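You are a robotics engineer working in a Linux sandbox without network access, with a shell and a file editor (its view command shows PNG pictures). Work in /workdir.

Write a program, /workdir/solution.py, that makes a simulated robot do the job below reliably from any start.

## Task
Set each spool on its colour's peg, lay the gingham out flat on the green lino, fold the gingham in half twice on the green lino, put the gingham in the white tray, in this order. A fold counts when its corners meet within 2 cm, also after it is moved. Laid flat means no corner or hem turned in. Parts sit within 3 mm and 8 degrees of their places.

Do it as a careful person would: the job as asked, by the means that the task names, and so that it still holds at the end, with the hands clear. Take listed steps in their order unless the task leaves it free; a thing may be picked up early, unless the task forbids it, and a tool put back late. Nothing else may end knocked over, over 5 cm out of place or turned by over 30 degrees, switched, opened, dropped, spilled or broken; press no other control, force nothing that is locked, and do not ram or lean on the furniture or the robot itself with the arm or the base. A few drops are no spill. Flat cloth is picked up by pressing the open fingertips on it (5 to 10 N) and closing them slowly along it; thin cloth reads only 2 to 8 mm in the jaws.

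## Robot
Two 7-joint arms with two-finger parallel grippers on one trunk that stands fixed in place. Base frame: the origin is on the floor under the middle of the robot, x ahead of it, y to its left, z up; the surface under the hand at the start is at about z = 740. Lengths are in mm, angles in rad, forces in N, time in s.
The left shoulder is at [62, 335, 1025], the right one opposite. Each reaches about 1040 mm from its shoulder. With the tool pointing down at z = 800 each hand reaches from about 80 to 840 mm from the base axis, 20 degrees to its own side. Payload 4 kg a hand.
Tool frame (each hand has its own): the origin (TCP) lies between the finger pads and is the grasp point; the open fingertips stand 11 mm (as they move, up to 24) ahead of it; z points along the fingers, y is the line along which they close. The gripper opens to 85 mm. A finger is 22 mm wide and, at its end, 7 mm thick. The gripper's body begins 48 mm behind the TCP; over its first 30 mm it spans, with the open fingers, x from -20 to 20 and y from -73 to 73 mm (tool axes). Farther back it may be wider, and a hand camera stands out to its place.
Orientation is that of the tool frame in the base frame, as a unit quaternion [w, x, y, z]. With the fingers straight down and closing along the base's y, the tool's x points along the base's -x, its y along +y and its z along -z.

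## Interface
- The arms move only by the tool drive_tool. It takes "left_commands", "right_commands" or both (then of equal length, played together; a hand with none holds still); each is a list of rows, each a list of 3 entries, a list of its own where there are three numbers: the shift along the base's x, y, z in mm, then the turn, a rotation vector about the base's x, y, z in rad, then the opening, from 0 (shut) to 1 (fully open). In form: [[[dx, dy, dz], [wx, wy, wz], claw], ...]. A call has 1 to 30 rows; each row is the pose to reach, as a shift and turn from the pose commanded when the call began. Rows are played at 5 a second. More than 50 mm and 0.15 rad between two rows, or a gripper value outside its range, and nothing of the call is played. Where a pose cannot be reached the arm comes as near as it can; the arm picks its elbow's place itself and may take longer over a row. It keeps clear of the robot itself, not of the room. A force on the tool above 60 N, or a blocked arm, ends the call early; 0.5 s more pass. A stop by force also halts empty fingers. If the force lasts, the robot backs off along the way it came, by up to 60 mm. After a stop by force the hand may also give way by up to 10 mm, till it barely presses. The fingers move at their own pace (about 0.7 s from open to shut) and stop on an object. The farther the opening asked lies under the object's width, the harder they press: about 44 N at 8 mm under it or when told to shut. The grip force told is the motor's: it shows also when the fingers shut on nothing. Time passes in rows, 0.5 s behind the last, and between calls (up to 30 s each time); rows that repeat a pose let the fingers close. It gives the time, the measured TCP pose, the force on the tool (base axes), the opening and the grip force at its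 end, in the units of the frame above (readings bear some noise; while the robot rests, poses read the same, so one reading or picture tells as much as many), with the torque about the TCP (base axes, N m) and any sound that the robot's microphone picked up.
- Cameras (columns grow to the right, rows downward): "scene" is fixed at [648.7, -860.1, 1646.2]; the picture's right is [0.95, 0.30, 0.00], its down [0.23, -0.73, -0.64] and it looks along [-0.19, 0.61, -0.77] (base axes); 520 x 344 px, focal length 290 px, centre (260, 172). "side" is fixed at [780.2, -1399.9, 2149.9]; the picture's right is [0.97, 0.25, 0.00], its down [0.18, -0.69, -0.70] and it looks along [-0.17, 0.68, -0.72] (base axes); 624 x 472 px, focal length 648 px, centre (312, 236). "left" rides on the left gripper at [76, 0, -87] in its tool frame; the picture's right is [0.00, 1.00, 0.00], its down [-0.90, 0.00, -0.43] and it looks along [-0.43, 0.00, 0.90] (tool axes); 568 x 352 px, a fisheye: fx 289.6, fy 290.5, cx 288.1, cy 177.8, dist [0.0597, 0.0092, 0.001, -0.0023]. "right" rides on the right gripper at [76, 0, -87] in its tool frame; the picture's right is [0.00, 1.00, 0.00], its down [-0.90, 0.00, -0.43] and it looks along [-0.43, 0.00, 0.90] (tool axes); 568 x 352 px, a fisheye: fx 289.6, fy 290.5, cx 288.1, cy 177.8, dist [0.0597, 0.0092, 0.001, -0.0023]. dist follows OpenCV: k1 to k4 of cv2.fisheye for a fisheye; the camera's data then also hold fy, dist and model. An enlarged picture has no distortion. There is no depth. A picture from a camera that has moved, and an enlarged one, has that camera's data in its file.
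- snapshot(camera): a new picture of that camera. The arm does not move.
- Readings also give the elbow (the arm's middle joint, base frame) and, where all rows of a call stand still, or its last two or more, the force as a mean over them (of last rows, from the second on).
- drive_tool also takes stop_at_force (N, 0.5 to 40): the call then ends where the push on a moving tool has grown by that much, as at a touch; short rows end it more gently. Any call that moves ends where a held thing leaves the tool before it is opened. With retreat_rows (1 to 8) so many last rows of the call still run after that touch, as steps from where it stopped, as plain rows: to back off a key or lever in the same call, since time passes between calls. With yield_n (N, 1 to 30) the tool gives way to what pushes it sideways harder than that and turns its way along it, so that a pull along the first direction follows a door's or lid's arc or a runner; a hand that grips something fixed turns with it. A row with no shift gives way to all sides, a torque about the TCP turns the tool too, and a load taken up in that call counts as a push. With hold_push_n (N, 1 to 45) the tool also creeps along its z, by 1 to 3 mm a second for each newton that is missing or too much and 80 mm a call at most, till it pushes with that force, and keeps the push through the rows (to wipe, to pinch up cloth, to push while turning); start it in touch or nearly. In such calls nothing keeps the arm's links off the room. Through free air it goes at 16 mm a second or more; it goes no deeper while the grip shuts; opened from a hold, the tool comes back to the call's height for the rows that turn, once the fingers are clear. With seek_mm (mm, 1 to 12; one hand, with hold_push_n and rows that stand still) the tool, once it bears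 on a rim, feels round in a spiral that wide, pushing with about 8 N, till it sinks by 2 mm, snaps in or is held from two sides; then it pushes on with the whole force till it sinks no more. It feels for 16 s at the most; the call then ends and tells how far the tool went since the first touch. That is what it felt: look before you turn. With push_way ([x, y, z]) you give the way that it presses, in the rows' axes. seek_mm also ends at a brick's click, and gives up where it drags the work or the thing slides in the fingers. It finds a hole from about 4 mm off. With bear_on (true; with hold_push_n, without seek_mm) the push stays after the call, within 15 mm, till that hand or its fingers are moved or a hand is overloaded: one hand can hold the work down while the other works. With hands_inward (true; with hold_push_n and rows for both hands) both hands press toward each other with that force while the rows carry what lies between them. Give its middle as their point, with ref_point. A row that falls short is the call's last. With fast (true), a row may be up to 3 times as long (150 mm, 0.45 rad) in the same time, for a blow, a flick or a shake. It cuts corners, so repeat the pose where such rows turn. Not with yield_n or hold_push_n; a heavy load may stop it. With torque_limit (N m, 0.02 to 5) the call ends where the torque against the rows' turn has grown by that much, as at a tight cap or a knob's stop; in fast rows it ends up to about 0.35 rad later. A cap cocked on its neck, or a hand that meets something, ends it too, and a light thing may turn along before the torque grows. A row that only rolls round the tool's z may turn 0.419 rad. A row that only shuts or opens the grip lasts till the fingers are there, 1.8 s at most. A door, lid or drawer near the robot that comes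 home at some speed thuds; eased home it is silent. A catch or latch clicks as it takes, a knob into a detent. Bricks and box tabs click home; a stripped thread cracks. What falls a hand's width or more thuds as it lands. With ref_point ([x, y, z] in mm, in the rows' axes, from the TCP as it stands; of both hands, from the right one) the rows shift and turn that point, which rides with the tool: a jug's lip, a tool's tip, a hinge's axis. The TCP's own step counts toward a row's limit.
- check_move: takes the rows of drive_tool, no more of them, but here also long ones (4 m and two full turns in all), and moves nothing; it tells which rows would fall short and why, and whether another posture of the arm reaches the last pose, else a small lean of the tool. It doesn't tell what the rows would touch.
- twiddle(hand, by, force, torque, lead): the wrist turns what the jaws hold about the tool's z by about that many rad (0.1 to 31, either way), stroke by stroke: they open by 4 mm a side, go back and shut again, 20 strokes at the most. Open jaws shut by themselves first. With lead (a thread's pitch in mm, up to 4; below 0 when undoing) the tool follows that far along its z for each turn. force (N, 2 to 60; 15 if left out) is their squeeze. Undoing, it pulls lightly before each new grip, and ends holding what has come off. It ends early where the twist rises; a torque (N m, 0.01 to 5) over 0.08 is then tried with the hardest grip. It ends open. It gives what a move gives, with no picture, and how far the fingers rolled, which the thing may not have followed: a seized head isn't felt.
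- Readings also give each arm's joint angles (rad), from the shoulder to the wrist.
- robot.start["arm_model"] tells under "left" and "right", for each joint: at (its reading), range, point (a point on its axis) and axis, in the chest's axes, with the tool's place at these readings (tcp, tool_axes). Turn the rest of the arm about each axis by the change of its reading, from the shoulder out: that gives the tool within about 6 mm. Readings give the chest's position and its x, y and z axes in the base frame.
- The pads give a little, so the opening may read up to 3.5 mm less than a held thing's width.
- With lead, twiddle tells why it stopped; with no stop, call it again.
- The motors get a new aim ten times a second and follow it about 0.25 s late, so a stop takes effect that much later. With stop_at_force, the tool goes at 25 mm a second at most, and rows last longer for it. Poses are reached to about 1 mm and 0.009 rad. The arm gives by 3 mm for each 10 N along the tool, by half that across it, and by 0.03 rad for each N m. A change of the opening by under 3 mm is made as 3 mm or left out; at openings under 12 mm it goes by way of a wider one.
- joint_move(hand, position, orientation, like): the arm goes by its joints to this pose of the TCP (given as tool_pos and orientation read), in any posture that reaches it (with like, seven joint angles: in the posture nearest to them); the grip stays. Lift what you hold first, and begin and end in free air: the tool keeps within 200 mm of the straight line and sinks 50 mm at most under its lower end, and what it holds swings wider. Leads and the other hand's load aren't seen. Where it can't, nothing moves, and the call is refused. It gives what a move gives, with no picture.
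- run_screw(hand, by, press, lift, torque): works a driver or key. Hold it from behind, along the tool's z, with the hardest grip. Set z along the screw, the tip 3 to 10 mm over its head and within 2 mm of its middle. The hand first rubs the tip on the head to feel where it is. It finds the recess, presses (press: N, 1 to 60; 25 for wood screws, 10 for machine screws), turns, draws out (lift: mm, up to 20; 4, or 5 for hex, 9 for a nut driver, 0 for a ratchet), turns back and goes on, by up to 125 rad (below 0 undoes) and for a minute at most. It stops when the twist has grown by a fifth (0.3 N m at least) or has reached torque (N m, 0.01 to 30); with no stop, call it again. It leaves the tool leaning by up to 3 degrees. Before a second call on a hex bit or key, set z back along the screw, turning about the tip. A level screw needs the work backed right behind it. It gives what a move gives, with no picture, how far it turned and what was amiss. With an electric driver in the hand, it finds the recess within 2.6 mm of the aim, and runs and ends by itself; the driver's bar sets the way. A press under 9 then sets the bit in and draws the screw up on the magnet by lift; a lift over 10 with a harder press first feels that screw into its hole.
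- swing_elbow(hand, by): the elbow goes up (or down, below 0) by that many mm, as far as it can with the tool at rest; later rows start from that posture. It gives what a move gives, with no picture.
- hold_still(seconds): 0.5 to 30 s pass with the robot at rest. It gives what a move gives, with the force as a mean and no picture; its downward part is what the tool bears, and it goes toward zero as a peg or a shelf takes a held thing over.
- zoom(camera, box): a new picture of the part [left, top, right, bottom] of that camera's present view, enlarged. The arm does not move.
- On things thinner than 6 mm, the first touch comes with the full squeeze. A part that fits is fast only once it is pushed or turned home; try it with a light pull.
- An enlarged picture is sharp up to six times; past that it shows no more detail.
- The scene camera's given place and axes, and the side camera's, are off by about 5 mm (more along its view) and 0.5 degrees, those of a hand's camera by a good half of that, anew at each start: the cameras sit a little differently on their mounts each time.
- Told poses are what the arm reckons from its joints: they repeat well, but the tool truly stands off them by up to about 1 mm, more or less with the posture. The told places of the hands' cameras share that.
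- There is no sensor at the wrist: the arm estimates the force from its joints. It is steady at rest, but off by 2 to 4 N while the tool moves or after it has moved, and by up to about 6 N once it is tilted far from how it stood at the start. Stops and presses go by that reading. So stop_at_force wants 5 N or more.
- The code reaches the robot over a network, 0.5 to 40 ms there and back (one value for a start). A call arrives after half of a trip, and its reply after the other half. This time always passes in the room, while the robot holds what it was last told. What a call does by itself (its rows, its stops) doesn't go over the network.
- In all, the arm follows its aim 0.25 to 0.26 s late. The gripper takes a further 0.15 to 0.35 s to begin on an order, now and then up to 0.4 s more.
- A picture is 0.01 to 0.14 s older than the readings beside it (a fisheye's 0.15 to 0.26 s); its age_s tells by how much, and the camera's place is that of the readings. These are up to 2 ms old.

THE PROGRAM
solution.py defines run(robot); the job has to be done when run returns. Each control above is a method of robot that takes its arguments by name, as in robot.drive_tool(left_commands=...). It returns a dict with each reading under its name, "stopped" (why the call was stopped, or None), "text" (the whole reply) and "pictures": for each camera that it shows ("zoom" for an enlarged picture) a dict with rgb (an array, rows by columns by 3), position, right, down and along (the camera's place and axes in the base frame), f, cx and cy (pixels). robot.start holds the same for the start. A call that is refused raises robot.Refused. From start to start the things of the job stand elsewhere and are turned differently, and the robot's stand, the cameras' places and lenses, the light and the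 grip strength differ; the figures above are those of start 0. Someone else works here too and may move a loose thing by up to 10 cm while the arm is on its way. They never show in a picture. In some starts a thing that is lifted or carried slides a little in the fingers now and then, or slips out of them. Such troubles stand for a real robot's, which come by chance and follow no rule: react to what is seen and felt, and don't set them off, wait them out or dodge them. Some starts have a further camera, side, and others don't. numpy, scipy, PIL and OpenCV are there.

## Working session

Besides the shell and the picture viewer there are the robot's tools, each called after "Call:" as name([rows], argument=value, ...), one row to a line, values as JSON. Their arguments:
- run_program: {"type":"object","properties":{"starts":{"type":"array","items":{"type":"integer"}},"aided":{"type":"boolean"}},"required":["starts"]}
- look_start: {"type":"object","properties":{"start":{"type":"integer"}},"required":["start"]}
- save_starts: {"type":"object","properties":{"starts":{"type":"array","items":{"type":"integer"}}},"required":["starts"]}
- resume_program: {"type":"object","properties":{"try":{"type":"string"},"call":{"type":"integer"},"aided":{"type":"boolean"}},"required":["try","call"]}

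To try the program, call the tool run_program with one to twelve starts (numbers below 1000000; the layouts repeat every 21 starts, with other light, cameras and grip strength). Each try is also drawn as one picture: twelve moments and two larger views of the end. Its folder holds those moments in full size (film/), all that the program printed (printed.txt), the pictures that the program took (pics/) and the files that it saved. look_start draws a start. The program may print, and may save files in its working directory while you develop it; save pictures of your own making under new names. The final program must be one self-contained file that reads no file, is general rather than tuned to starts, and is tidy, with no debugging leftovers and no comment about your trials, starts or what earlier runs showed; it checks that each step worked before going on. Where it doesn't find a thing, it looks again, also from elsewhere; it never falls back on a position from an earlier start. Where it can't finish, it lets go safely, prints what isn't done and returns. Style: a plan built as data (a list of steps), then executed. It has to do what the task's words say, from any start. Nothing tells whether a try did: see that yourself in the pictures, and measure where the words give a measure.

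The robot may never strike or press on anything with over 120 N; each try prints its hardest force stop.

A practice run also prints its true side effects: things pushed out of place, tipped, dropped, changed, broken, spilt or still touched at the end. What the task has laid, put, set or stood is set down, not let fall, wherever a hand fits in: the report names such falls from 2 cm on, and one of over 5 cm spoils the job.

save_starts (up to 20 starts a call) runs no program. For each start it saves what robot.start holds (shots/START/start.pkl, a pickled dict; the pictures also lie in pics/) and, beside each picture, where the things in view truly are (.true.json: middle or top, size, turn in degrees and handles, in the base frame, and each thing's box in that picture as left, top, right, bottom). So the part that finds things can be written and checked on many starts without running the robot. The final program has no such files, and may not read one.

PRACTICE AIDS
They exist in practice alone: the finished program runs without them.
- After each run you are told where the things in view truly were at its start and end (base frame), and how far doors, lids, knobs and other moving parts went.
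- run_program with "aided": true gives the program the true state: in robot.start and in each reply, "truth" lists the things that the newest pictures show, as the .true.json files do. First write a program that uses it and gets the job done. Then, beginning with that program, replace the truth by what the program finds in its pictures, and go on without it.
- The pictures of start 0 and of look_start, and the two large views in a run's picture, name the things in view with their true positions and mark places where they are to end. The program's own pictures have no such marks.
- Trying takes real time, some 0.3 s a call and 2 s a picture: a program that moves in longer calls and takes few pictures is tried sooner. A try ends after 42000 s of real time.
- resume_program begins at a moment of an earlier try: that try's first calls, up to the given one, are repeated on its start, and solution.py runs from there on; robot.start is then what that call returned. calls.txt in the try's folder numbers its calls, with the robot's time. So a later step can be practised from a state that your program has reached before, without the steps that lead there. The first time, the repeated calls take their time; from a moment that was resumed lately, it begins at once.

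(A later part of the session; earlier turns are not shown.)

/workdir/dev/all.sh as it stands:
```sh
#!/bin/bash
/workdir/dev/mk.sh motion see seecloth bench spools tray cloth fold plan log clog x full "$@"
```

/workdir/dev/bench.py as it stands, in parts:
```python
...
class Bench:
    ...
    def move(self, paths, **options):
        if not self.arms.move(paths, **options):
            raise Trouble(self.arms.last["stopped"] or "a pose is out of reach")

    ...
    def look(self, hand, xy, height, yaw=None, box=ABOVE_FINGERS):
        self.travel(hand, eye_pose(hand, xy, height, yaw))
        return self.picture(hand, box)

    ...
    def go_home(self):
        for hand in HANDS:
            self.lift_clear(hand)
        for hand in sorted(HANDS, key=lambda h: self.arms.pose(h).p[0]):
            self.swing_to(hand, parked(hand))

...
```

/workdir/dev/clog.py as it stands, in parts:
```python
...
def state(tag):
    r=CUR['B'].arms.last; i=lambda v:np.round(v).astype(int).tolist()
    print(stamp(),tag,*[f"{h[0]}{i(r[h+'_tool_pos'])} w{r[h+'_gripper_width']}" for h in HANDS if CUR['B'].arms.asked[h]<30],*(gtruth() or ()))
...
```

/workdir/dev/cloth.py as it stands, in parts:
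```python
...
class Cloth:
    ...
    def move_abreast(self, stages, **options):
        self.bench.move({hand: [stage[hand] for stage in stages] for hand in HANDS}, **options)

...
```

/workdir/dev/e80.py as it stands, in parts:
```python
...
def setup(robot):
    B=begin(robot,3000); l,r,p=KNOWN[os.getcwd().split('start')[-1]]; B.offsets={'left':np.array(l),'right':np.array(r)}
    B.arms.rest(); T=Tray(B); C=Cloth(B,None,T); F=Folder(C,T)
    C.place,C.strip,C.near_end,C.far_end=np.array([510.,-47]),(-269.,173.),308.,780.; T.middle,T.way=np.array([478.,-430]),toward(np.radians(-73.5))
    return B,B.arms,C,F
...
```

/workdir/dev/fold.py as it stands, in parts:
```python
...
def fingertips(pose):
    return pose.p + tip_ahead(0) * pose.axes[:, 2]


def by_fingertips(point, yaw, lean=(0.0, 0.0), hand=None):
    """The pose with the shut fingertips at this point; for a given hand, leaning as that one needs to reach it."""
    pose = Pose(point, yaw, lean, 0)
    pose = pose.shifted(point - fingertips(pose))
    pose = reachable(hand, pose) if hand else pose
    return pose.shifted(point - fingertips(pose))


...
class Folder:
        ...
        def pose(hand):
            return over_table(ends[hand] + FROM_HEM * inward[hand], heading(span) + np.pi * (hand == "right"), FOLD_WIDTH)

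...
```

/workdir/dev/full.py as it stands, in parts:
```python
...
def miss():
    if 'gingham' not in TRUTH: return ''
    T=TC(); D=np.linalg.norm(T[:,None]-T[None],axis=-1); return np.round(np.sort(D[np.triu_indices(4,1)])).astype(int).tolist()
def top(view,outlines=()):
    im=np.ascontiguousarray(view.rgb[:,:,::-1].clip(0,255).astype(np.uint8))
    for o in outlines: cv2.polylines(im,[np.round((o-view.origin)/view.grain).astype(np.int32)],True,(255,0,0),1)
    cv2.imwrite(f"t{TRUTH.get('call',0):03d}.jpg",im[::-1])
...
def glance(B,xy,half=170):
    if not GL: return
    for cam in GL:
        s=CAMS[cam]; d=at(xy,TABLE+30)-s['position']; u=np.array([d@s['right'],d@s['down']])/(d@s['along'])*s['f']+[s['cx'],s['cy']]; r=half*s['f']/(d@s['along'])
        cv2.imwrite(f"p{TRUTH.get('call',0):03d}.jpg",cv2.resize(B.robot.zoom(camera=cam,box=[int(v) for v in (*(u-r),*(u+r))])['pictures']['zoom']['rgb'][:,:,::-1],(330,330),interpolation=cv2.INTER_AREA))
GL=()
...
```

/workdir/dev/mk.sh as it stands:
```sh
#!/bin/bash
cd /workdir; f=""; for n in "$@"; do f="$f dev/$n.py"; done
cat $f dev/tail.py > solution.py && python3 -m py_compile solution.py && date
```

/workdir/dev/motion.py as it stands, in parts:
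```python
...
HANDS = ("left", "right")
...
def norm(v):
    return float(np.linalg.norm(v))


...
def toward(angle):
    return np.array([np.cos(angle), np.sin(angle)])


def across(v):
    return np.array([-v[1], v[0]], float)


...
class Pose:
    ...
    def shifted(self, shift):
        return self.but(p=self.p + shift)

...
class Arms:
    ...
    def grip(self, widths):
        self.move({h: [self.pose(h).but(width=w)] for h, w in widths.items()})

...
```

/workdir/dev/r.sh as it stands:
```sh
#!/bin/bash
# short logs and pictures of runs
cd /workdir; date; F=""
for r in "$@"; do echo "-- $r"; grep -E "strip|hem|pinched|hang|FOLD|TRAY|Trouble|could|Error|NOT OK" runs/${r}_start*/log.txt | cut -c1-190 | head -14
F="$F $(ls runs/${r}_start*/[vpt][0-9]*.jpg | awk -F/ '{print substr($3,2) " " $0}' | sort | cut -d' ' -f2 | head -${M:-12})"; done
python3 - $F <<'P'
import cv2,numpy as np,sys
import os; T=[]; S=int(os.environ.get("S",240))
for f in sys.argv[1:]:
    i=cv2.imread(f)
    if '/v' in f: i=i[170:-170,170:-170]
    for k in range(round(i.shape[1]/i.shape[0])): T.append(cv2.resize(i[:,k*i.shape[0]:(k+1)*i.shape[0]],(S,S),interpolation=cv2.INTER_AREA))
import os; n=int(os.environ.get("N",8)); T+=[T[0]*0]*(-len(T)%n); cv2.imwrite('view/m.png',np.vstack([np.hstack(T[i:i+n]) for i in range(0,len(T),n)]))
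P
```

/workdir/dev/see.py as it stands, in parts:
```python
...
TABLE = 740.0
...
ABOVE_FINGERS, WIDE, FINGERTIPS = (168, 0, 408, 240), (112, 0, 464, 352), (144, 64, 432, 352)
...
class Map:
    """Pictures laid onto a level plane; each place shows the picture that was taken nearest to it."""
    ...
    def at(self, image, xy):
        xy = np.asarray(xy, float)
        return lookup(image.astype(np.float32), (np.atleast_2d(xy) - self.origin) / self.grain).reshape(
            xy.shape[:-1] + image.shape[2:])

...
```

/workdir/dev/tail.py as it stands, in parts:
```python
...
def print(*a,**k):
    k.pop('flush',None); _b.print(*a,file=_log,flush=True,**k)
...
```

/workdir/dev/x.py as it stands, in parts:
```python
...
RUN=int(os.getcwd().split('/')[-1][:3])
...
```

Call:
resume_program(try="034_start8", call=110, aided=true)

```text
start 8: the program ran to its end; ended at 426 s after 107 calls; force stops 0; side effects: none; picture: runs/205_start8/film.png
truly, at the start (base frame, mm): red linen spool middle [493.0, 207.0, 769.0], turned -90.0 degrees; green linen spool middle [641.0, 231.0, 769.0], turned -14.0 degrees; blue linen spool middle [373.0, 207.0, 769.0], turned -90.0 degrees; yellow linen spool middle [433.0, 207.0, 769.0], turned -90.0 degrees; black linen spool middle [553.0, 207.0, 769.0], turned -90.0 degrees; gingham middle [778.0, 235.0, 759.0], its own corners [[781.0, 200.0, 742.0], [794.0, 108.0, 756.0], [798.0, 100.0, 763.0], [672.0, 289.0, 741.0]], 27% lying open; green lino top [590.0, -85.0, 740.0], turned -90.0 degrees; fabric tray top [476.0, -430.0, 744.0], turned -73.0 degrees; thread stand middle [493.0, 295.0, 772.0], turned -90.0 degrees; thread board middle [493.0, 255.0, 744.0], turned -90.0 degrees; white tray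 middle [476.0, -430.0, 755.0], turned -73.0 degrees; yellow painting t-shirt middle [766.0, -410.0, 775.0], its own corners (two of the hem, then the upper outer ends) [[847.0, -415.0, 742.0], [771.0, -433.0, 741.0], [750.0, -312.0, 741.0], [827.0, -483.0, 743.0]], the middle of its top edge [674.0, -357.0, 742.0], 17% lying open
truly, at the end (base frame, mm): red linen spool middle [493.0, 207.0, 769.0], turned -90.0 degrees; green linen spool middle [672.0, 236.0, 754.0], turned -90.0 degrees; blue linen spool middle [373.0, 207.0, 769.0], turned -90.0 degrees; yellow linen spool middle [433.0, 207.0, 769.0], turned -90.0 degrees; black linen spool middle [553.0, 207.0, 769.0], turned -90.0 degrees; gingham middle [485.0, -428.0, 749.0], its own corners [[547.0, -327.0, 745.0], [563.0, -335.0, 752.0], [552.0, -322.0, 746.0], [553.0, -334.0, 746.0]], 26% lying open; green lino top [590.0, -85.0, 740.0], turned -90.0 degrees; fabric tray top [476.0, -430.0, 744.0], turned -73.0 degrees; white tray middle [476.0, -430.0, 755.0], turned -73.0 degrees; thread stand middle [493.0, 295.0, 772.0], turned -90.0 degrees; thread board middle [493.0, 255.0, 744.0], turned -90.0 degrees; wing nut middle [627.0, -620.0, 751.0], turned -10.0 degrees; black collar middle [595.0, -665.0, 746.0], turned -90.0 degrees; yellow painting t-shirt middle [766.0, -410.0, 775.0], its own corners (two of the hem, then the upper outer ends) [[847.0, -415.0, 742.0], [771.0, -433.0, 741.0], [750.0, -312.0, 741.0], [827.0, -483.0, 743.0]], the middle of its top edge [674.0, -357.0, 742.0], 17% lying open; wing nut middle [692.0, -620.0, 751.0], turned 7.0 degrees
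```

```bash
cd /workdir; cut -c1-230 runs/205_start8/log.txt | tail -n 24; S=300 N=5 M=15 dev/r.sh 205 > /dev/null; ls view/m.png
```

```text
[25 t278] place [510. -47.] (np.float64(-269.0), np.float64(173.0)) 310.0 780.0
[29 t286] tray [ 478.3 -429.5] -73.48563387018115 {'name': 'white tray', 'centre': [476.0, -430.0, 755.0], 'size': [260.0, 260.0, 30.0], 'yaw': -73.0, 'tilt': 0, 'foot_top_z': [740.0, 770.0]}
[34 t292] see [([701, 128], 0.83, 4), ([330, 136], 0.82, 3), ([701, -228], 0.82, 3), ([330, -221], 0.75, 1)] 0.98
[34 t292] flat [379.1 355.7 372.6 352.5] [[333, 134, 741], [330, -222, 743], [699, -229, 741], [699, 125, 746]] 0.98
  middle off -3.8 0.162
  middle off 2.2 0.158
[43 t308] pinched l[519, 121, 790] w2.0 r[514, -214, 790] w2.4 [[352, 133, 741], [344, -223, 743], [685, -231, 741], [687, 124, 746]] 0.91
[45 t313] hang l[694, 121, 965] w2.0 r[695, -215, 965] w2.4 [[686, 126, 766], [696, -225, 766], [711, -229, 766], [713, 119, 771]] 0.1
[55 t327] see [([346, 123], 0.83, 186), ([538, -233], 0.81, 2), ([345, -225], 0.77, 187), ([538, 131], 0.48, 6)] 0.5
[55 t327] FOLD deeper [3.1 5. ] broader [-6.4  9. ] flaw 8.6 miss [5, 10, 352, 355, 359, 362] [[532, 129, 742], [532, -230, 741], [536, -233, 742], [536, 122, 748]] 0.5
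[61 t339] pinched l[365, -212, 790] w2.4 [[532, 129, 742], [533, -230, 741], [537, -233, 742], [536, 122, 748]] 0.49
  joints [-1.489, 1.283, -1.337, 1.897, 0.049, 1.038, 1.717]
[68 t352] K seen [ 427.2 -232.2  804.1] guess off [ 10.5 -13.9   2.8] rays 0.3 len 174 l[427, -151, 984] w2.4 [[516, 66, 742], [417, -224, 799], [427, -233, 804], [520, 59, 748]] 0.27
[70 t356] pinched K l[427, -151, 984] w2.4 r[428, -222, 815] w2.4 [[516, 66, 742], [427, -224, 799], [427, -233, 804], [519, 59, 748]] 0.27
[72 t360] hem level l[370, -188, 906] w2.4 r[539, -200, 906] w2.4 [[513, 70, 742], [556, -199, 901], [552, -202, 909], [518, 63, 748]] 0.37
[75 t365] K+ seen [519.   71.9] q 0.52 from start [-18.7 230.2] inward 6.8 l[373, -14, 860] w2.4 r[540, -8, 859] w2.4 [[513, 70, 742], [557, -9, 853], [553, -7, 861], [518, 63, 748]] 0.26
[76 t368] laid [10, 11, 42, 44, 51, 52] [515.3  38.6 752.3] l[349, 20, 776] w2.8 r[515, 43, 776] w2.4 [[508, 77, 742], [532, 44, 772], [524, 45, 780], [514, 70, 745]] 0.25
[85 t392] FOLD deeper [-10.8   8.1] broader [ 6.4 14.1] flaw 7.0 miss [4, 9, 13, 16, 23, 25] l[400, 480, 1070] w23.6 [[506, 78, 742], [520, 75, 760], [503, 81, 743], [511, 72, 747]] 0.25
[91 t401] FOLD deeper [-10.7   8.4] broader [ 5.9 13.9] flaw 7.4 miss [4, 9, 13, 16, 23, 25] l[400, 480, 1070] w23.6 [[506, 78, 742], [520, 75, 760], [503, 81, 743], [511, 72, 747]] 0.25
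[91 t401] TRAY over 375 l[400, 480, 1070] w23.6 [[506, 78, 742], [520, 75, 760], [503, 81, 743], [511, 72, 747]] 0.25
[96 t410] pinched l[400, 480, 1070] w23.6 r[451, -92, 791] w2.8 [[507, 74, 741], [522, 70, 755], [504, 78, 741], [513, 68, 745]] 0.23
[97 t410] hitched [5, 9, 14, 14, 21, 24] l[400, 480, 1070] w23.6 r[451, -92, 791] w2.8 [[507, 74, 741], [522, 70, 755], [504, 78, 741], [513, 68, 745]] 0.23
[107 t426] FOLD deeper [8.9 8.3] broader [-3.6 11.6] flaw 13.8 miss [7, 9, 12, 12, 18, 19] l[400, 480, 1070] w23.6 [[547, -327, 745], [563, -335, 752], [552, -322, 746], [553, -334, 746]] 0.26
[107 t426] TRAY over -13 l[400, 480, 1070] w23.6 [[547, -327, 745], [563, -335, 752], [552, -322, 746], [553, -334, 746]] 0.26
view/m.png
```

View /workdir/view/m.png

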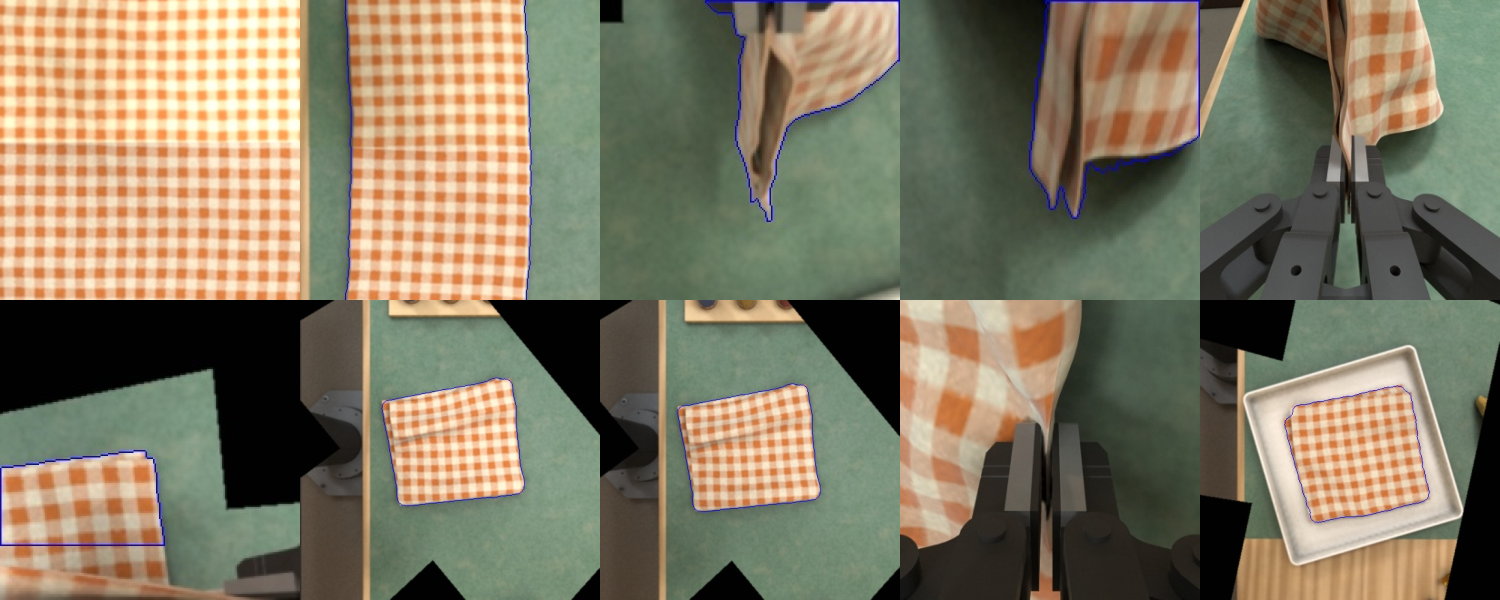

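```bash
cd /workdir; ls runs/205_start8/pics | tail -n 16; python3 - <<'E'
import cv2,glob,numpy as np
fs=sorted(glob.glob('runs/205_start8/pics/*zoom*.png'))[-7:]
print(fs)
ims=[cv2.imread(f) for f in fs]
print([i.shape for i in ims])
E
```

```text
219_zoom.json
219_zoom.png
223_zoom.json
223_zoom.png
234_zoom.json
234_zoom.png
238_zoom.json
238_zoom.png
241_zoom.json
241_zoom.png
247_zoom.json
247_zoom.png
255_zoom.json
255_zoom.png
258_zoom.json
258_zoom.png
['runs/205_start8/pics/223_zoom.png', 'runs/205_start8/pics/234_zoom.png', 'runs/205_start8/pics/238_zoom.png', 'runs/205_start8/pics/241_zoom.png', 'runs/205_start8/pics/247_zoom.png', 'runs/205_start8/pics/255_zoom.png', 'runs/205_start8/pics/258_zoom.png']
[(568, 568, 3), (568, 568, 3), (568, 568, 3), (568, 568, 3), (568, 568, 3), (568, 568, 3), (568, 568, 3)]
```

```bash
cd /workdir; python3 - <<'E'
import cv2,glob,numpy as np
a=[cv2.imread(f'runs/205_start8/pics/{n}_zoom.png') for n in (223,234,241)]
cv2.imwrite('view/m.png',np.hstack(a))
E
```

```text
(no output)
```

View /workdir/view/m.png

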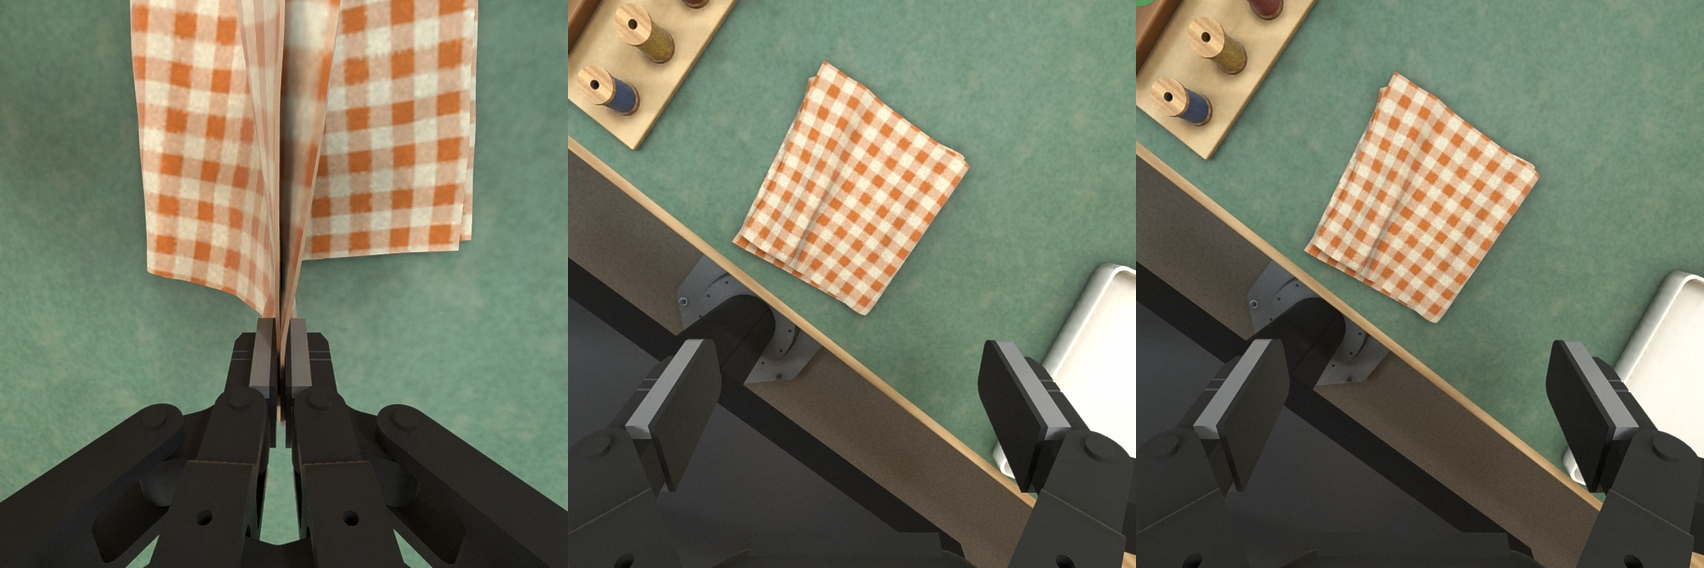

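```bash
cd /workdir; sed -n '180,192p' runs/205_start8/calls.txt; cat dev/x.py | head -60; cat dev/tail.py; grep -n "def setup" -A12 dev/*.py | head -40
```

```text
180 355.5 s drive_tool
181 355.5 s zoom
182 360.4 s drive_tool
183 364.4 s drive_tool
184 365.4 s hold_still
185 365.4 s zoom
186 367.9 s drive_tool
187 369.2 s drive_tool
188 371.5 s drive_tool
189 373.3 s drive_tool
190 375.1 s drive_tool
191 382.3 s joint_move
192 387.7 s joint_move
import os
def TC(): return np.array(TRUTH['gingham']['own_corners'],float)
KNOWN={'8':([-.2,1.4,-3.8],[.8,3.2,.1],[510.,-47]),'18':([1.5,-2.5,0],[-.8,1.4,1.7],[510.,-93])}
RUN=int(os.getcwd().split('/')[-1][:3])
def start(robot):
    B=begin(robot,2000); l,r,p=KNOWN[os.getcwd().split('start')[-1].split('_')[0]]; B.offsets={'left':np.array(l),'right':np.array(r)}
    C=Cloth(B); C.place=np.array(p); C.far_end=780; return B,C,B.arms
PICS=[]
def peek(B,hands=HANDS,box=(204,130,372,298)):
    for h in hands:
        PICS.append(cv2.resize(B.robot.zoom(camera=h,box=list(box))['pictures']['zoom']['rgb'][:,:,::-1],(330,330),interpolation=cv2.INTER_AREA))
def wide(B,xy,half=230,cam='side'):
    s=B.robot.start['pictures'].get(cam) or SIDECAM
    d=np.array(xy,float)-s['position']; u=np.array([d@s['right'],d@s['down']])/(d@s['along'])*s['f']+[s['cx'],s['cy']]; r=half*s['f']/(d@s['along'])
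    PICS.append(cv2.resize(B.robot.zoom(camera=cam,box=[int(v) for v in (*(u-r),*(u+r))])['pictures']['zoom']['rgb'][:,:,::-1],(330,330),interpolation=cv2.INTER_AREA))
def top(view): PICS.append(cv2.resize(np.ascontiguousarray(view.rgb[::-1,:,::-1].clip(0,255).astype(np.uint8)),(330,330),interpolation=cv2.INTER_AREA))
def dump(cols=5):
    P=PICS+[np.zeros_like(PICS[0])]*(-len(PICS)%cols)
    cv2.imwrite('peek.jpg',np.vstack([np.hstack(P[i:i+cols]) for i in range(0,len(P),cols)]))
def miss():
    T=TC(); D=np.linalg.norm(T[:,None]-T[None],axis=-1); return np.round(np.sort(D[np.triu_indices(4,1)])).astype(int).tolist()

import builtins as _b, traceback as _tb
_log=open('log.txt','w')
def print(*a,**k):
    k.pop('flush',None); _b.print(*a,file=_log,flush=True,**k)
_run=run
def run(robot):
    try: _run(robot)
    except SystemExit: print('ABORT')
    except Exception: print(_tb.format_exc()); _b.print('EXC')
dev/e80.py:3:def setup(robot):
dev/e80.py-4-    B=begin(robot,3000); l,r,p=KNOWN[os.getcwd().split('start')[-1]]; B.offsets={'left':np.array(l),'right':np.array(r)}
dev/e80.py-5-    B.arms.rest(); T=Tray(B); C=Cloth(B,None,T); F=Folder(C,T)
dev/e80.py-6-    C.place,C.strip,C.near_end,C.far_end=np.array([510.,-47]),(-269.,173.),308.,780.; T.middle,T.way=np.array([478.,-430]),toward(np.radians(-73.5))
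dev/e80.py-7-    return B,B.arms,C,F
dev/e80.py-8-def see(B,C,x,y=-47):
dev/e80.py-9-    v=C.view=Map(B.look_with_both([np.array([x,y+115*side_of(h)]) for h in HANDS],470),TABLE+2,(x,y),330)
dev/e80.py-10-    C.sheet=Sheet(v.outlines(v.gingham(v.xy[...,0]<308))[0]); print(C.sheet.corners.round().tolist()); return C.sheet
dev/e80.py-11-def run(robot):
dev/e80.py-12-    global GL; GL=()
dev/e80.py-13-    B,A,C,F=setup(robot); P=dict(); P.update(VAR.get(RUN,{}))
dev/e80.py-14-    S=see(B,C,420.); M=min(S.corners,key=lambda c:c[0]+c[1]); way=np.array([-1.,0]); print('M',M)
dev/e80.py-15-    B.park('right')
--
dev/k.py:3:def setup(robot):
dev/k.py-4-    B=begin(robot,3000); l,r,p=KNOWN[os.getcwd().split('start')[-1]]; B.offsets={'left':np.array(l),'right':np.array(r)}
dev/k.py-5-    B.arms.rest(); T=Tray(B); C=Cloth(B,None,T); F=Folder(C,T)
dev/k.py-6-    C.place,C.strip,C.near_end,C.far_end=np.array([510.,-47]),(-269.,173.),308.,780.; T.middle,T.way=np.array([478.,-430]),toward(np.radians(-73.5))
dev/k.py-7-    return B,B.arms,C,F
dev/k.py-8-def see(B,C,x,y=-47):
dev/k.py-9-    v=C.view=Map(B.look_with_both([np.array([x,y+115*side_of(h)]) for h in HANDS],470),TABLE+2,(x,y),330)
dev/k.py-10-    C.sheet=Sheet(v.outlines(v.gingham(v.xy[...,0]<308))[0]); print(C.sheet.corners.round().tolist()); return C.sheet
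```

```bash
cd /workdir; sed -n 1,7p dev/e80.py > dev/e83.py; cat >> dev/e83.py <<'E'
def run(robot):
    global GL; GL=('side',)
    B,A,C,F=setup(robot); P=dict(ahead=18,tilt=-.2,endz=13,fall=(8,32),w=24,rel=((20,2),(30,25),(30,60)),lrel=((16,2),(24,25),(24,60))); P.update(VAR.get(RUN,{})); print(P)
    gap=norm(fingertips(A.pose('left'))-fingertips(A.pose('right'))); print('gap',gap)
    inward=toward(np.pi+np.radians(6.8)); back=across(inward); turn=np.radians(6.8); end=np.array([519,71.9])+np.array(P['fall'])@[inward,back]
    def stage(short,h,f):
        xy=end+short*back; a=P['ahead']*f
        return {'left':by_fingertips(at(xy+np.sqrt(gap**2-a*a)*inward-a*back,TABLE+h),1.5*np.pi+turn,(.35,0),'left'),'right':by_fingertips(at(xy,TABLE+h),2*np.pi+turn,(0,-.2+f*(P['tilt']+.2)),'right')}
    C.move_abreast([stage(30,48,.6),stage(8,22,1),stage(0,P['endz'],1)],step=15); state(f"laid {miss()} {fingertips(A.pose('right'))} {A.pose('right').lean}"); glance(B,[450,20],130)
    A.grip({h:P['w'] for h in HANDS}); state(f'open {miss()}')
    for i in range(3):
        if i==0: now={h:A.pose(h) for h in HANDS}
        A.move({'left':[now['left'].shifted(at(P['lrel'][i][0]*inward,P['lrel'][i][1]))],'right':[now['right'].shifted(at(-P['rel'][i][0]*back,P['rel'][i][1]))]},step=12); state(f'rel {miss()}')
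        if i==0: glance(B,[450,20],130)
    B.go_home(); state(f'FOLD {miss()}'); c=np.array([430.,-10]); top(Map([B.look('right',c,330,box=WIDE)],TABLE+8,c,130,.5)); glance(B,[450,20],130)
VAR={206:{},207:dict(rel=((45,-2),(55,20),(55,60))),208:dict(tilt=-.5,rel=((25,0),(40,20),(40,60)))}
E
dev/all.sh e83
```

```text
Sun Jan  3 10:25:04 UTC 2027
```

Call:
resume_program(try="205_start8", call=185, aided=true)

```text
start 8: the program ran to its end; ended at 394 s after 16 calls; force stops 0; side effects: none; picture: runs/206_start8/film.png
truly, at the start (base frame, mm): red linen spool middle [493.0, 207.0, 769.0], turned -90.0 degrees; green linen spool middle [641.0, 231.0, 769.0], turned -14.0 degrees; blue linen spool middle [373.0, 207.0, 769.0], turned -90.0 degrees; yellow linen spool middle [433.0, 207.0, 769.0], turned -90.0 degrees; black linen spool middle [553.0, 207.0, 769.0], turned -90.0 degrees; gingham middle [778.0, 235.0, 759.0], its own corners [[781.0, 200.0, 742.0], [794.0, 108.0, 756.0], [798.0, 100.0, 763.0], [672.0, 289.0, 741.0]], 27% lying open; green lino top [590.0, -85.0, 740.0], turned -90.0 degrees; fabric tray top [476.0, -430.0, 744.0], turned -73.0 degrees; thread stand middle [493.0, 295.0, 772.0], turned -90.0 degrees; thread board middle [493.0, 255.0, 744.0], turned -90.0 degrees; white tray middle [476.0, -430.0, 755.0], turned -73.0 degrees; yellow painting t-shirt middle [766.0, -410.0, 775.0], its own corners (two of the hem, then the upper outer ends) [[847.0, -415.0, 742.0], [771.0, -433.0, 741.0], [750.0, -312.0, 741.0], [827.0, -483.0, 743.0]], the middle of its top edge [674.0, -357.0, 742.0], 17% lying open
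truly, at the end (base frame, mm): red linen spool middle [493.0, 207.0, 769.0], turned -90.0 degrees; green linen spool middle [672.0, 236.0, 754.0], turned -90.0 degrees; blue linen spool middle [373.0, 207.0, 769.0], turned -90.0 degrees; yellow linen spool middle [433.0, 207.0, 769.0], turned -90.0 degrees; black linen spool middle [553.0, 207.0, 769.0], turned -90.0 degrees; gingham middle [440.0, -21.0, 745.0], its own corners [[513.0, 70.0, 741.0], [530.0, 68.0, 747.0], [514.0, 82.0, 742.0], [518.0, 63.0, 742.0]], 26% lying open; green lino top [590.0, -85.0, 740.0], turned -90.0 degrees; fabric tray top [476.0, -430.0, 744.0], turned -73.0 degrees; thread stand middle [493.0, 295.0, 772.0], turned -90.0 degrees; thread board middle [493.0, 255.0, 744.0], turned -90.0 degrees
```

Call:
resume_program(try="205_start8", call=185, aided=true)

```text
start 8: the program ran to its end; ended at 394 s after 16 calls; force stops 0; side effects: none; picture: runs/207_start8/film.png
truly, at the start (base frame, mm): red linen spool middle [493.0, 207.0, 769.0], turned -90.0 degrees; green linen spool middle [641.0, 231.0, 769.0], turned -14.0 degrees; blue linen spool middle [373.0, 207.0, 769.0], turned -90.0 degrees; yellow linen spool middle [433.0, 207.0, 769.0], turned -90.0 degrees; black linen spool middle [553.0, 207.0, 769.0], turned -90.0 degrees; gingham middle [778.0, 235.0, 759.0], its own corners [[781.0, 200.0, 742.0], [794.0, 108.0, 756.0], [798.0, 100.0, 763.0], [672.0, 289.0, 741.0]], 27% lying open; green lino top [590.0, -85.0, 740.0], turned -90.0 degrees; fabric tray top [476.0, -430.0, 744.0], turned -73.0 degrees; thread stand middle [493.0, 295.0, 772.0], turned -90.0 degrees; thread board middle [493.0, 255.0, 744.0], turned -90.0 degrees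; white tray middle [476.0, -430.0, 755.0], turned -73.0 degrees; yellow painting t-shirt middle [766.0, -410.0, 775.0], its own corners (two of the hem, then the upper outer ends) [[847.0, -415.0, 742.0], [771.0, -433.0, 741.0], [750.0, -312.0, 741.0], [827.0, -483.0, 743.0]], the middle of its top edge [674.0, -357.0, 742.0], 17% lying open
truly, at the end (base frame, mm): red linen spool middle [493.0, 207.0, 769.0], turned -90.0 degrees; green linen spool middle [672.0, 236.0, 754.0], turned -90.0 degrees; blue linen spool middle [373.0, 207.0, 769.0], turned -90.0 degrees; yellow linen spool middle [433.0, 207.0, 769.0], turned -90.0 degrees; black linen spool middle [553.0, 207.0, 769.0], turned -90.0 degrees; gingham middle [440.0, -21.0, 745.0], its own corners [[513.0, 70.0, 741.0], [530.0, 69.0, 747.0], [514.0, 82.0, 741.0], [518.0, 63.0, 743.0]], 26% lying open; green lino top [590.0, -85.0, 740.0], turned -90.0 degrees; fabric tray top [476.0, -430.0, 744.0], turned -73.0 degrees; thread stand middle [493.0, 295.0, 772.0], turned -90.0 degrees; thread board middle [493.0, 255.0, 744.0], turned -90.0 degrees
```

Call:
resume_program(try="205_start8", call=185, aided=true)

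```text
start 8: the program ran to its end; ended at 399 s after 18 calls; force stops 0; side effects: none; picture: runs/208_start8/film.png
truly, at the start (base frame, mm): red linen spool middle [493.0, 207.0, 769.0], turned -90.0 degrees; green linen spool middle [641.0, 231.0, 769.0], turned -14.0 degrees; blue linen spool middle [373.0, 207.0, 769.0], turned -90.0 degrees; yellow linen spool middle [433.0, 207.0, 769.0], turned -90.0 degrees; black linen spool middle [553.0, 207.0, 769.0], turned -90.0 degrees; gingham middle [778.0, 235.0, 759.0], its own corners [[781.0, 200.0, 742.0], [794.0, 108.0, 756.0], [798.0, 100.0, 763.0], [672.0, 289.0, 741.0]], 27% lying open; green lino top [590.0, -85.0, 740.0], turned -90.0 degrees; fabric tray top [476.0, -430.0, 744.0], turned -73.0 degrees; thread stand middle [493.0, 295.0, 772.0], turned -90.0 degrees; thread board middle [493.0, 255.0, 744.0], turned -90.0 degrees; white tray middle [476.0, -430.0, 755.0], turned -73.0 degrees; yellow painting t-shirt middle [766.0, -410.0, 775.0], its own corners (two of the hem, then the upper outer ends) [[847.0, -415.0, 742.0], [771.0, -433.0, 741.0], [750.0, -312.0, 741.0], [827.0, -483.0, 743.0]], the middle of its top edge [674.0, -357.0, 742.0], 17% lying open
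truly, at the end (base frame, mm): red linen spool middle [493.0, 207.0, 769.0], turned -90.0 degrees; green linen spool middle [672.0, 236.0, 754.0], turned -90.0 degrees; blue linen spool middle [373.0, 207.0, 769.0], turned -90.0 degrees; yellow linen spool middle [433.0, 207.0, 769.0], turned -90.0 degrees; black linen spool middle [553.0, 207.0, 769.0], turned -90.0 degrees; gingham middle [439.0, -21.0, 745.0], its own corners [[512.0, 69.0, 741.0], [530.0, 68.0, 746.0], [513.0, 80.0, 741.0], [517.0, 63.0, 742.0]], 26% lying open; green lino top [590.0, -85.0, 740.0], turned -90.0 degrees; fabric tray top [476.0, -430.0, 744.0], turned -73.0 degrees; thread stand middle [493.0, 295.0, 772.0], turned -90.0 degrees; thread board middle [493.0, 255.0, 744.0], turned -90.0 degrees
```

```bash
cd /workdir; for r in 206 207 208; do cut -c1-200 runs/${r}_start8/log.txt | tail -n 9; done; S=360 N=4 M=12 dev/r.sh 206 207 208 > /dev/null
```

```text
{'ahead': 18, 'tilt': -0.2, 'endz': 13, 'fall': (8, 32), 'w': 24, 'rel': ((20, 2), (30, 25), (30, 60)), 'lrel': ((16, 2), (24, 25), (24, 60))}
gap 155.00158509040634
[2 t369] laid [9, 9, 38, 42, 46, 49] [514.5  39.8 754.5] [ 0.  -0.2] l[352, 38, 776] w2.4 r[514, 45, 778] w2.4 [[513, 70, 741], [532, 46, 775], [526, 47, 782], [518, 63, 744]] 0.25
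[4 t371] open [10, 20, 36, 41, 45, 47] l[353, 39, 777] w24.4 r[514, 46, 779] w23.6 [[513, 70, 742], [520, 50, 782], [501, 56, 785], [518, 63, 748]] 0.26
[5 t372] rel [10, 18, 24, 26, 26, 30] l[334, 37, 777] w24.4 r[514, 62, 779] w23.6 [[513, 70, 742], [528, 64, 763], [506, 67, 771], [518, 63, 748]] 0.26
[7 t373] rel [9, 12, 14, 18, 19, 22] l[329, 36, 802] w24.4 r[509, 76, 804] w23.6 [[513, 70, 741], [530, 68, 747], [514, 82, 742], [518, 63, 742]] 0.26
[8 t375] rel [9, 12, 14, 18, 19, 22] l[330, 36, 837] w24.4 r[510, 76, 839] w23.6 [[513, 70, 741], [530, 68, 747], [514, 82, 742], [518, 63, 742]] 0.26
[12 t390] FOLD [9, 12, 14, 18, 19, 22] l[400, 480, 1070] w24.4 r[400, -480, 1070] w23.6 [[513, 70, 741], [530, 68, 747], [514, 82, 742], [518, 63, 742]] 0.26
{'ahead': 18, 'tilt': -0.2, 'endz': 13, 'fall': (8, 32), 'w': 24, 'rel': ((45, -2), (55, 20), (55, 60)), 'lrel': ((16, 2), (24, 25), (24, 60))}
gap 155.29777824722223
[2 t369] laid [9, 9, 38, 42, 45, 48] [514.1  39.5 754.8] [ 0.  -0.2] l[352, 39, 776] w2.4 r[514, 44, 778] w2.4 [[513, 70, 742], [531, 45, 775], [525, 47, 782], [518, 63, 744]] 0.25
[4 t371] open [10, 20, 36, 41, 45, 47] l[353, 39, 776] w24.4 r[513, 46, 779] w23.6 [[513, 70, 742], [520, 50, 782], [501, 56, 785], [518, 63, 748]] 0.26
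[5 t372] rel [9, 12, 14, 18, 20, 21] l[334, 37, 777] w24.4 r[510, 87, 774] w23.6 [[513, 70, 741], [530, 69, 747], [514, 82, 741], [518, 63, 743]] 0.26
[7 t374] rel [9, 12, 14, 18, 20, 21] l[329, 37, 801] w24.4 r[508, 101, 801] w23.6 [[513, 70, 741], [530, 69, 747], [514, 82, 741], [518, 63, 743]] 0.26
[8 t375] rel [9, 12, 14, 18, 20, 21] l[329, 35, 836] w24.4 r[507, 100, 839] w23.6 [[513, 70, 741], [530, 69, 747], [514, 82, 741], [518, 63, 743]] 0.26
[12 t390] FOLD [9, 12, 14, 18, 20, 21] l[400, 480, 1070] w24.4 r[400, -480, 1070] w23.6 [[513, 70, 741], [530, 69, 747], [514, 82, 741], [518, 63, 743]] 0.26
[4 t371] open [8, 20, 36, 39, 40, 41] l[352, 40, 775] w24.4 r[516, 50, 774] w23.6 [[512, 69, 741], [523, 56, 778], [504, 62, 780], [517, 63, 743]] 0.26
[5 t372] rel [8, 15, 19, 20, 21, 22] l[334, 37, 777] w24.4 r[512, 74, 774] w23.6 [[512, 69, 741], [530, 68, 750], [511, 77, 758], [517, 63, 744]] 0.26
[7 t373] rel [8, 11, 14, 17, 19, 21] l[328, 37, 800] w24.4 r[512, 90, 794] w23.6 [[512, 69, 741], [530, 68, 746], [513, 80, 741], [517, 63, 742]] 0.26
[8 t375] rel [8, 11, 14, 17, 19, 21] l[329, 37, 836] w24.4 r[513, 89, 836] w23.6 [[512, 69, 741], [530, 68, 746], [513, 80, 741], [517, 63, 742]] 0.26
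[9 t376]   NOT OK {'left': (array([ 329.,   37., 1000.]), 4.3, array([0., 0.]), array([328.,  37., 894.]), 4.78, [1.616, 0.377, 0.761, 2.119, -0.03, 0.55, -2.527])} None ['left hand out of reach, appr
[10 t376]   NOT OK {'right': (array([ 512.,   89., 1000.]), 5.9, array([0., 0.]), array([512.,  89., 835.]), 6.41, [0.841, 1.403, -0.74, 0.215, 1.026, 1.99, 2.346])} None ['right hand out of reach, ap
[11 t377]   NOT OK {'left': (array([ 329.,   37., 1000.]), 4.3, array([0., 0.]), array([328.,  37., 895.]), 4.78, [1.618, 0.375, 0.763, 2.117, -0.026, 0.552, -2.529])} None ['left hand out of reach, a
[13 t386]   NOT OK {'right': (array([ 512.,   89., 1000.]), 5.9, array([0., 0.]), array([512.,  89., 869.]), 6.41, [0.876, 1.377, -0.518, 0.119, 0.843, 2.049, 2.428])} None ['right hand out of reach, 
[14 t394] FOLD [8, 11, 14, 17, 19, 21] l[400, 480, 1070] w24.4 r[400, -480, 1070] w23.6 [[512, 69, 741], [530, 68, 746], [513, 80, 741], [517, 63, 742]] 0.26
```

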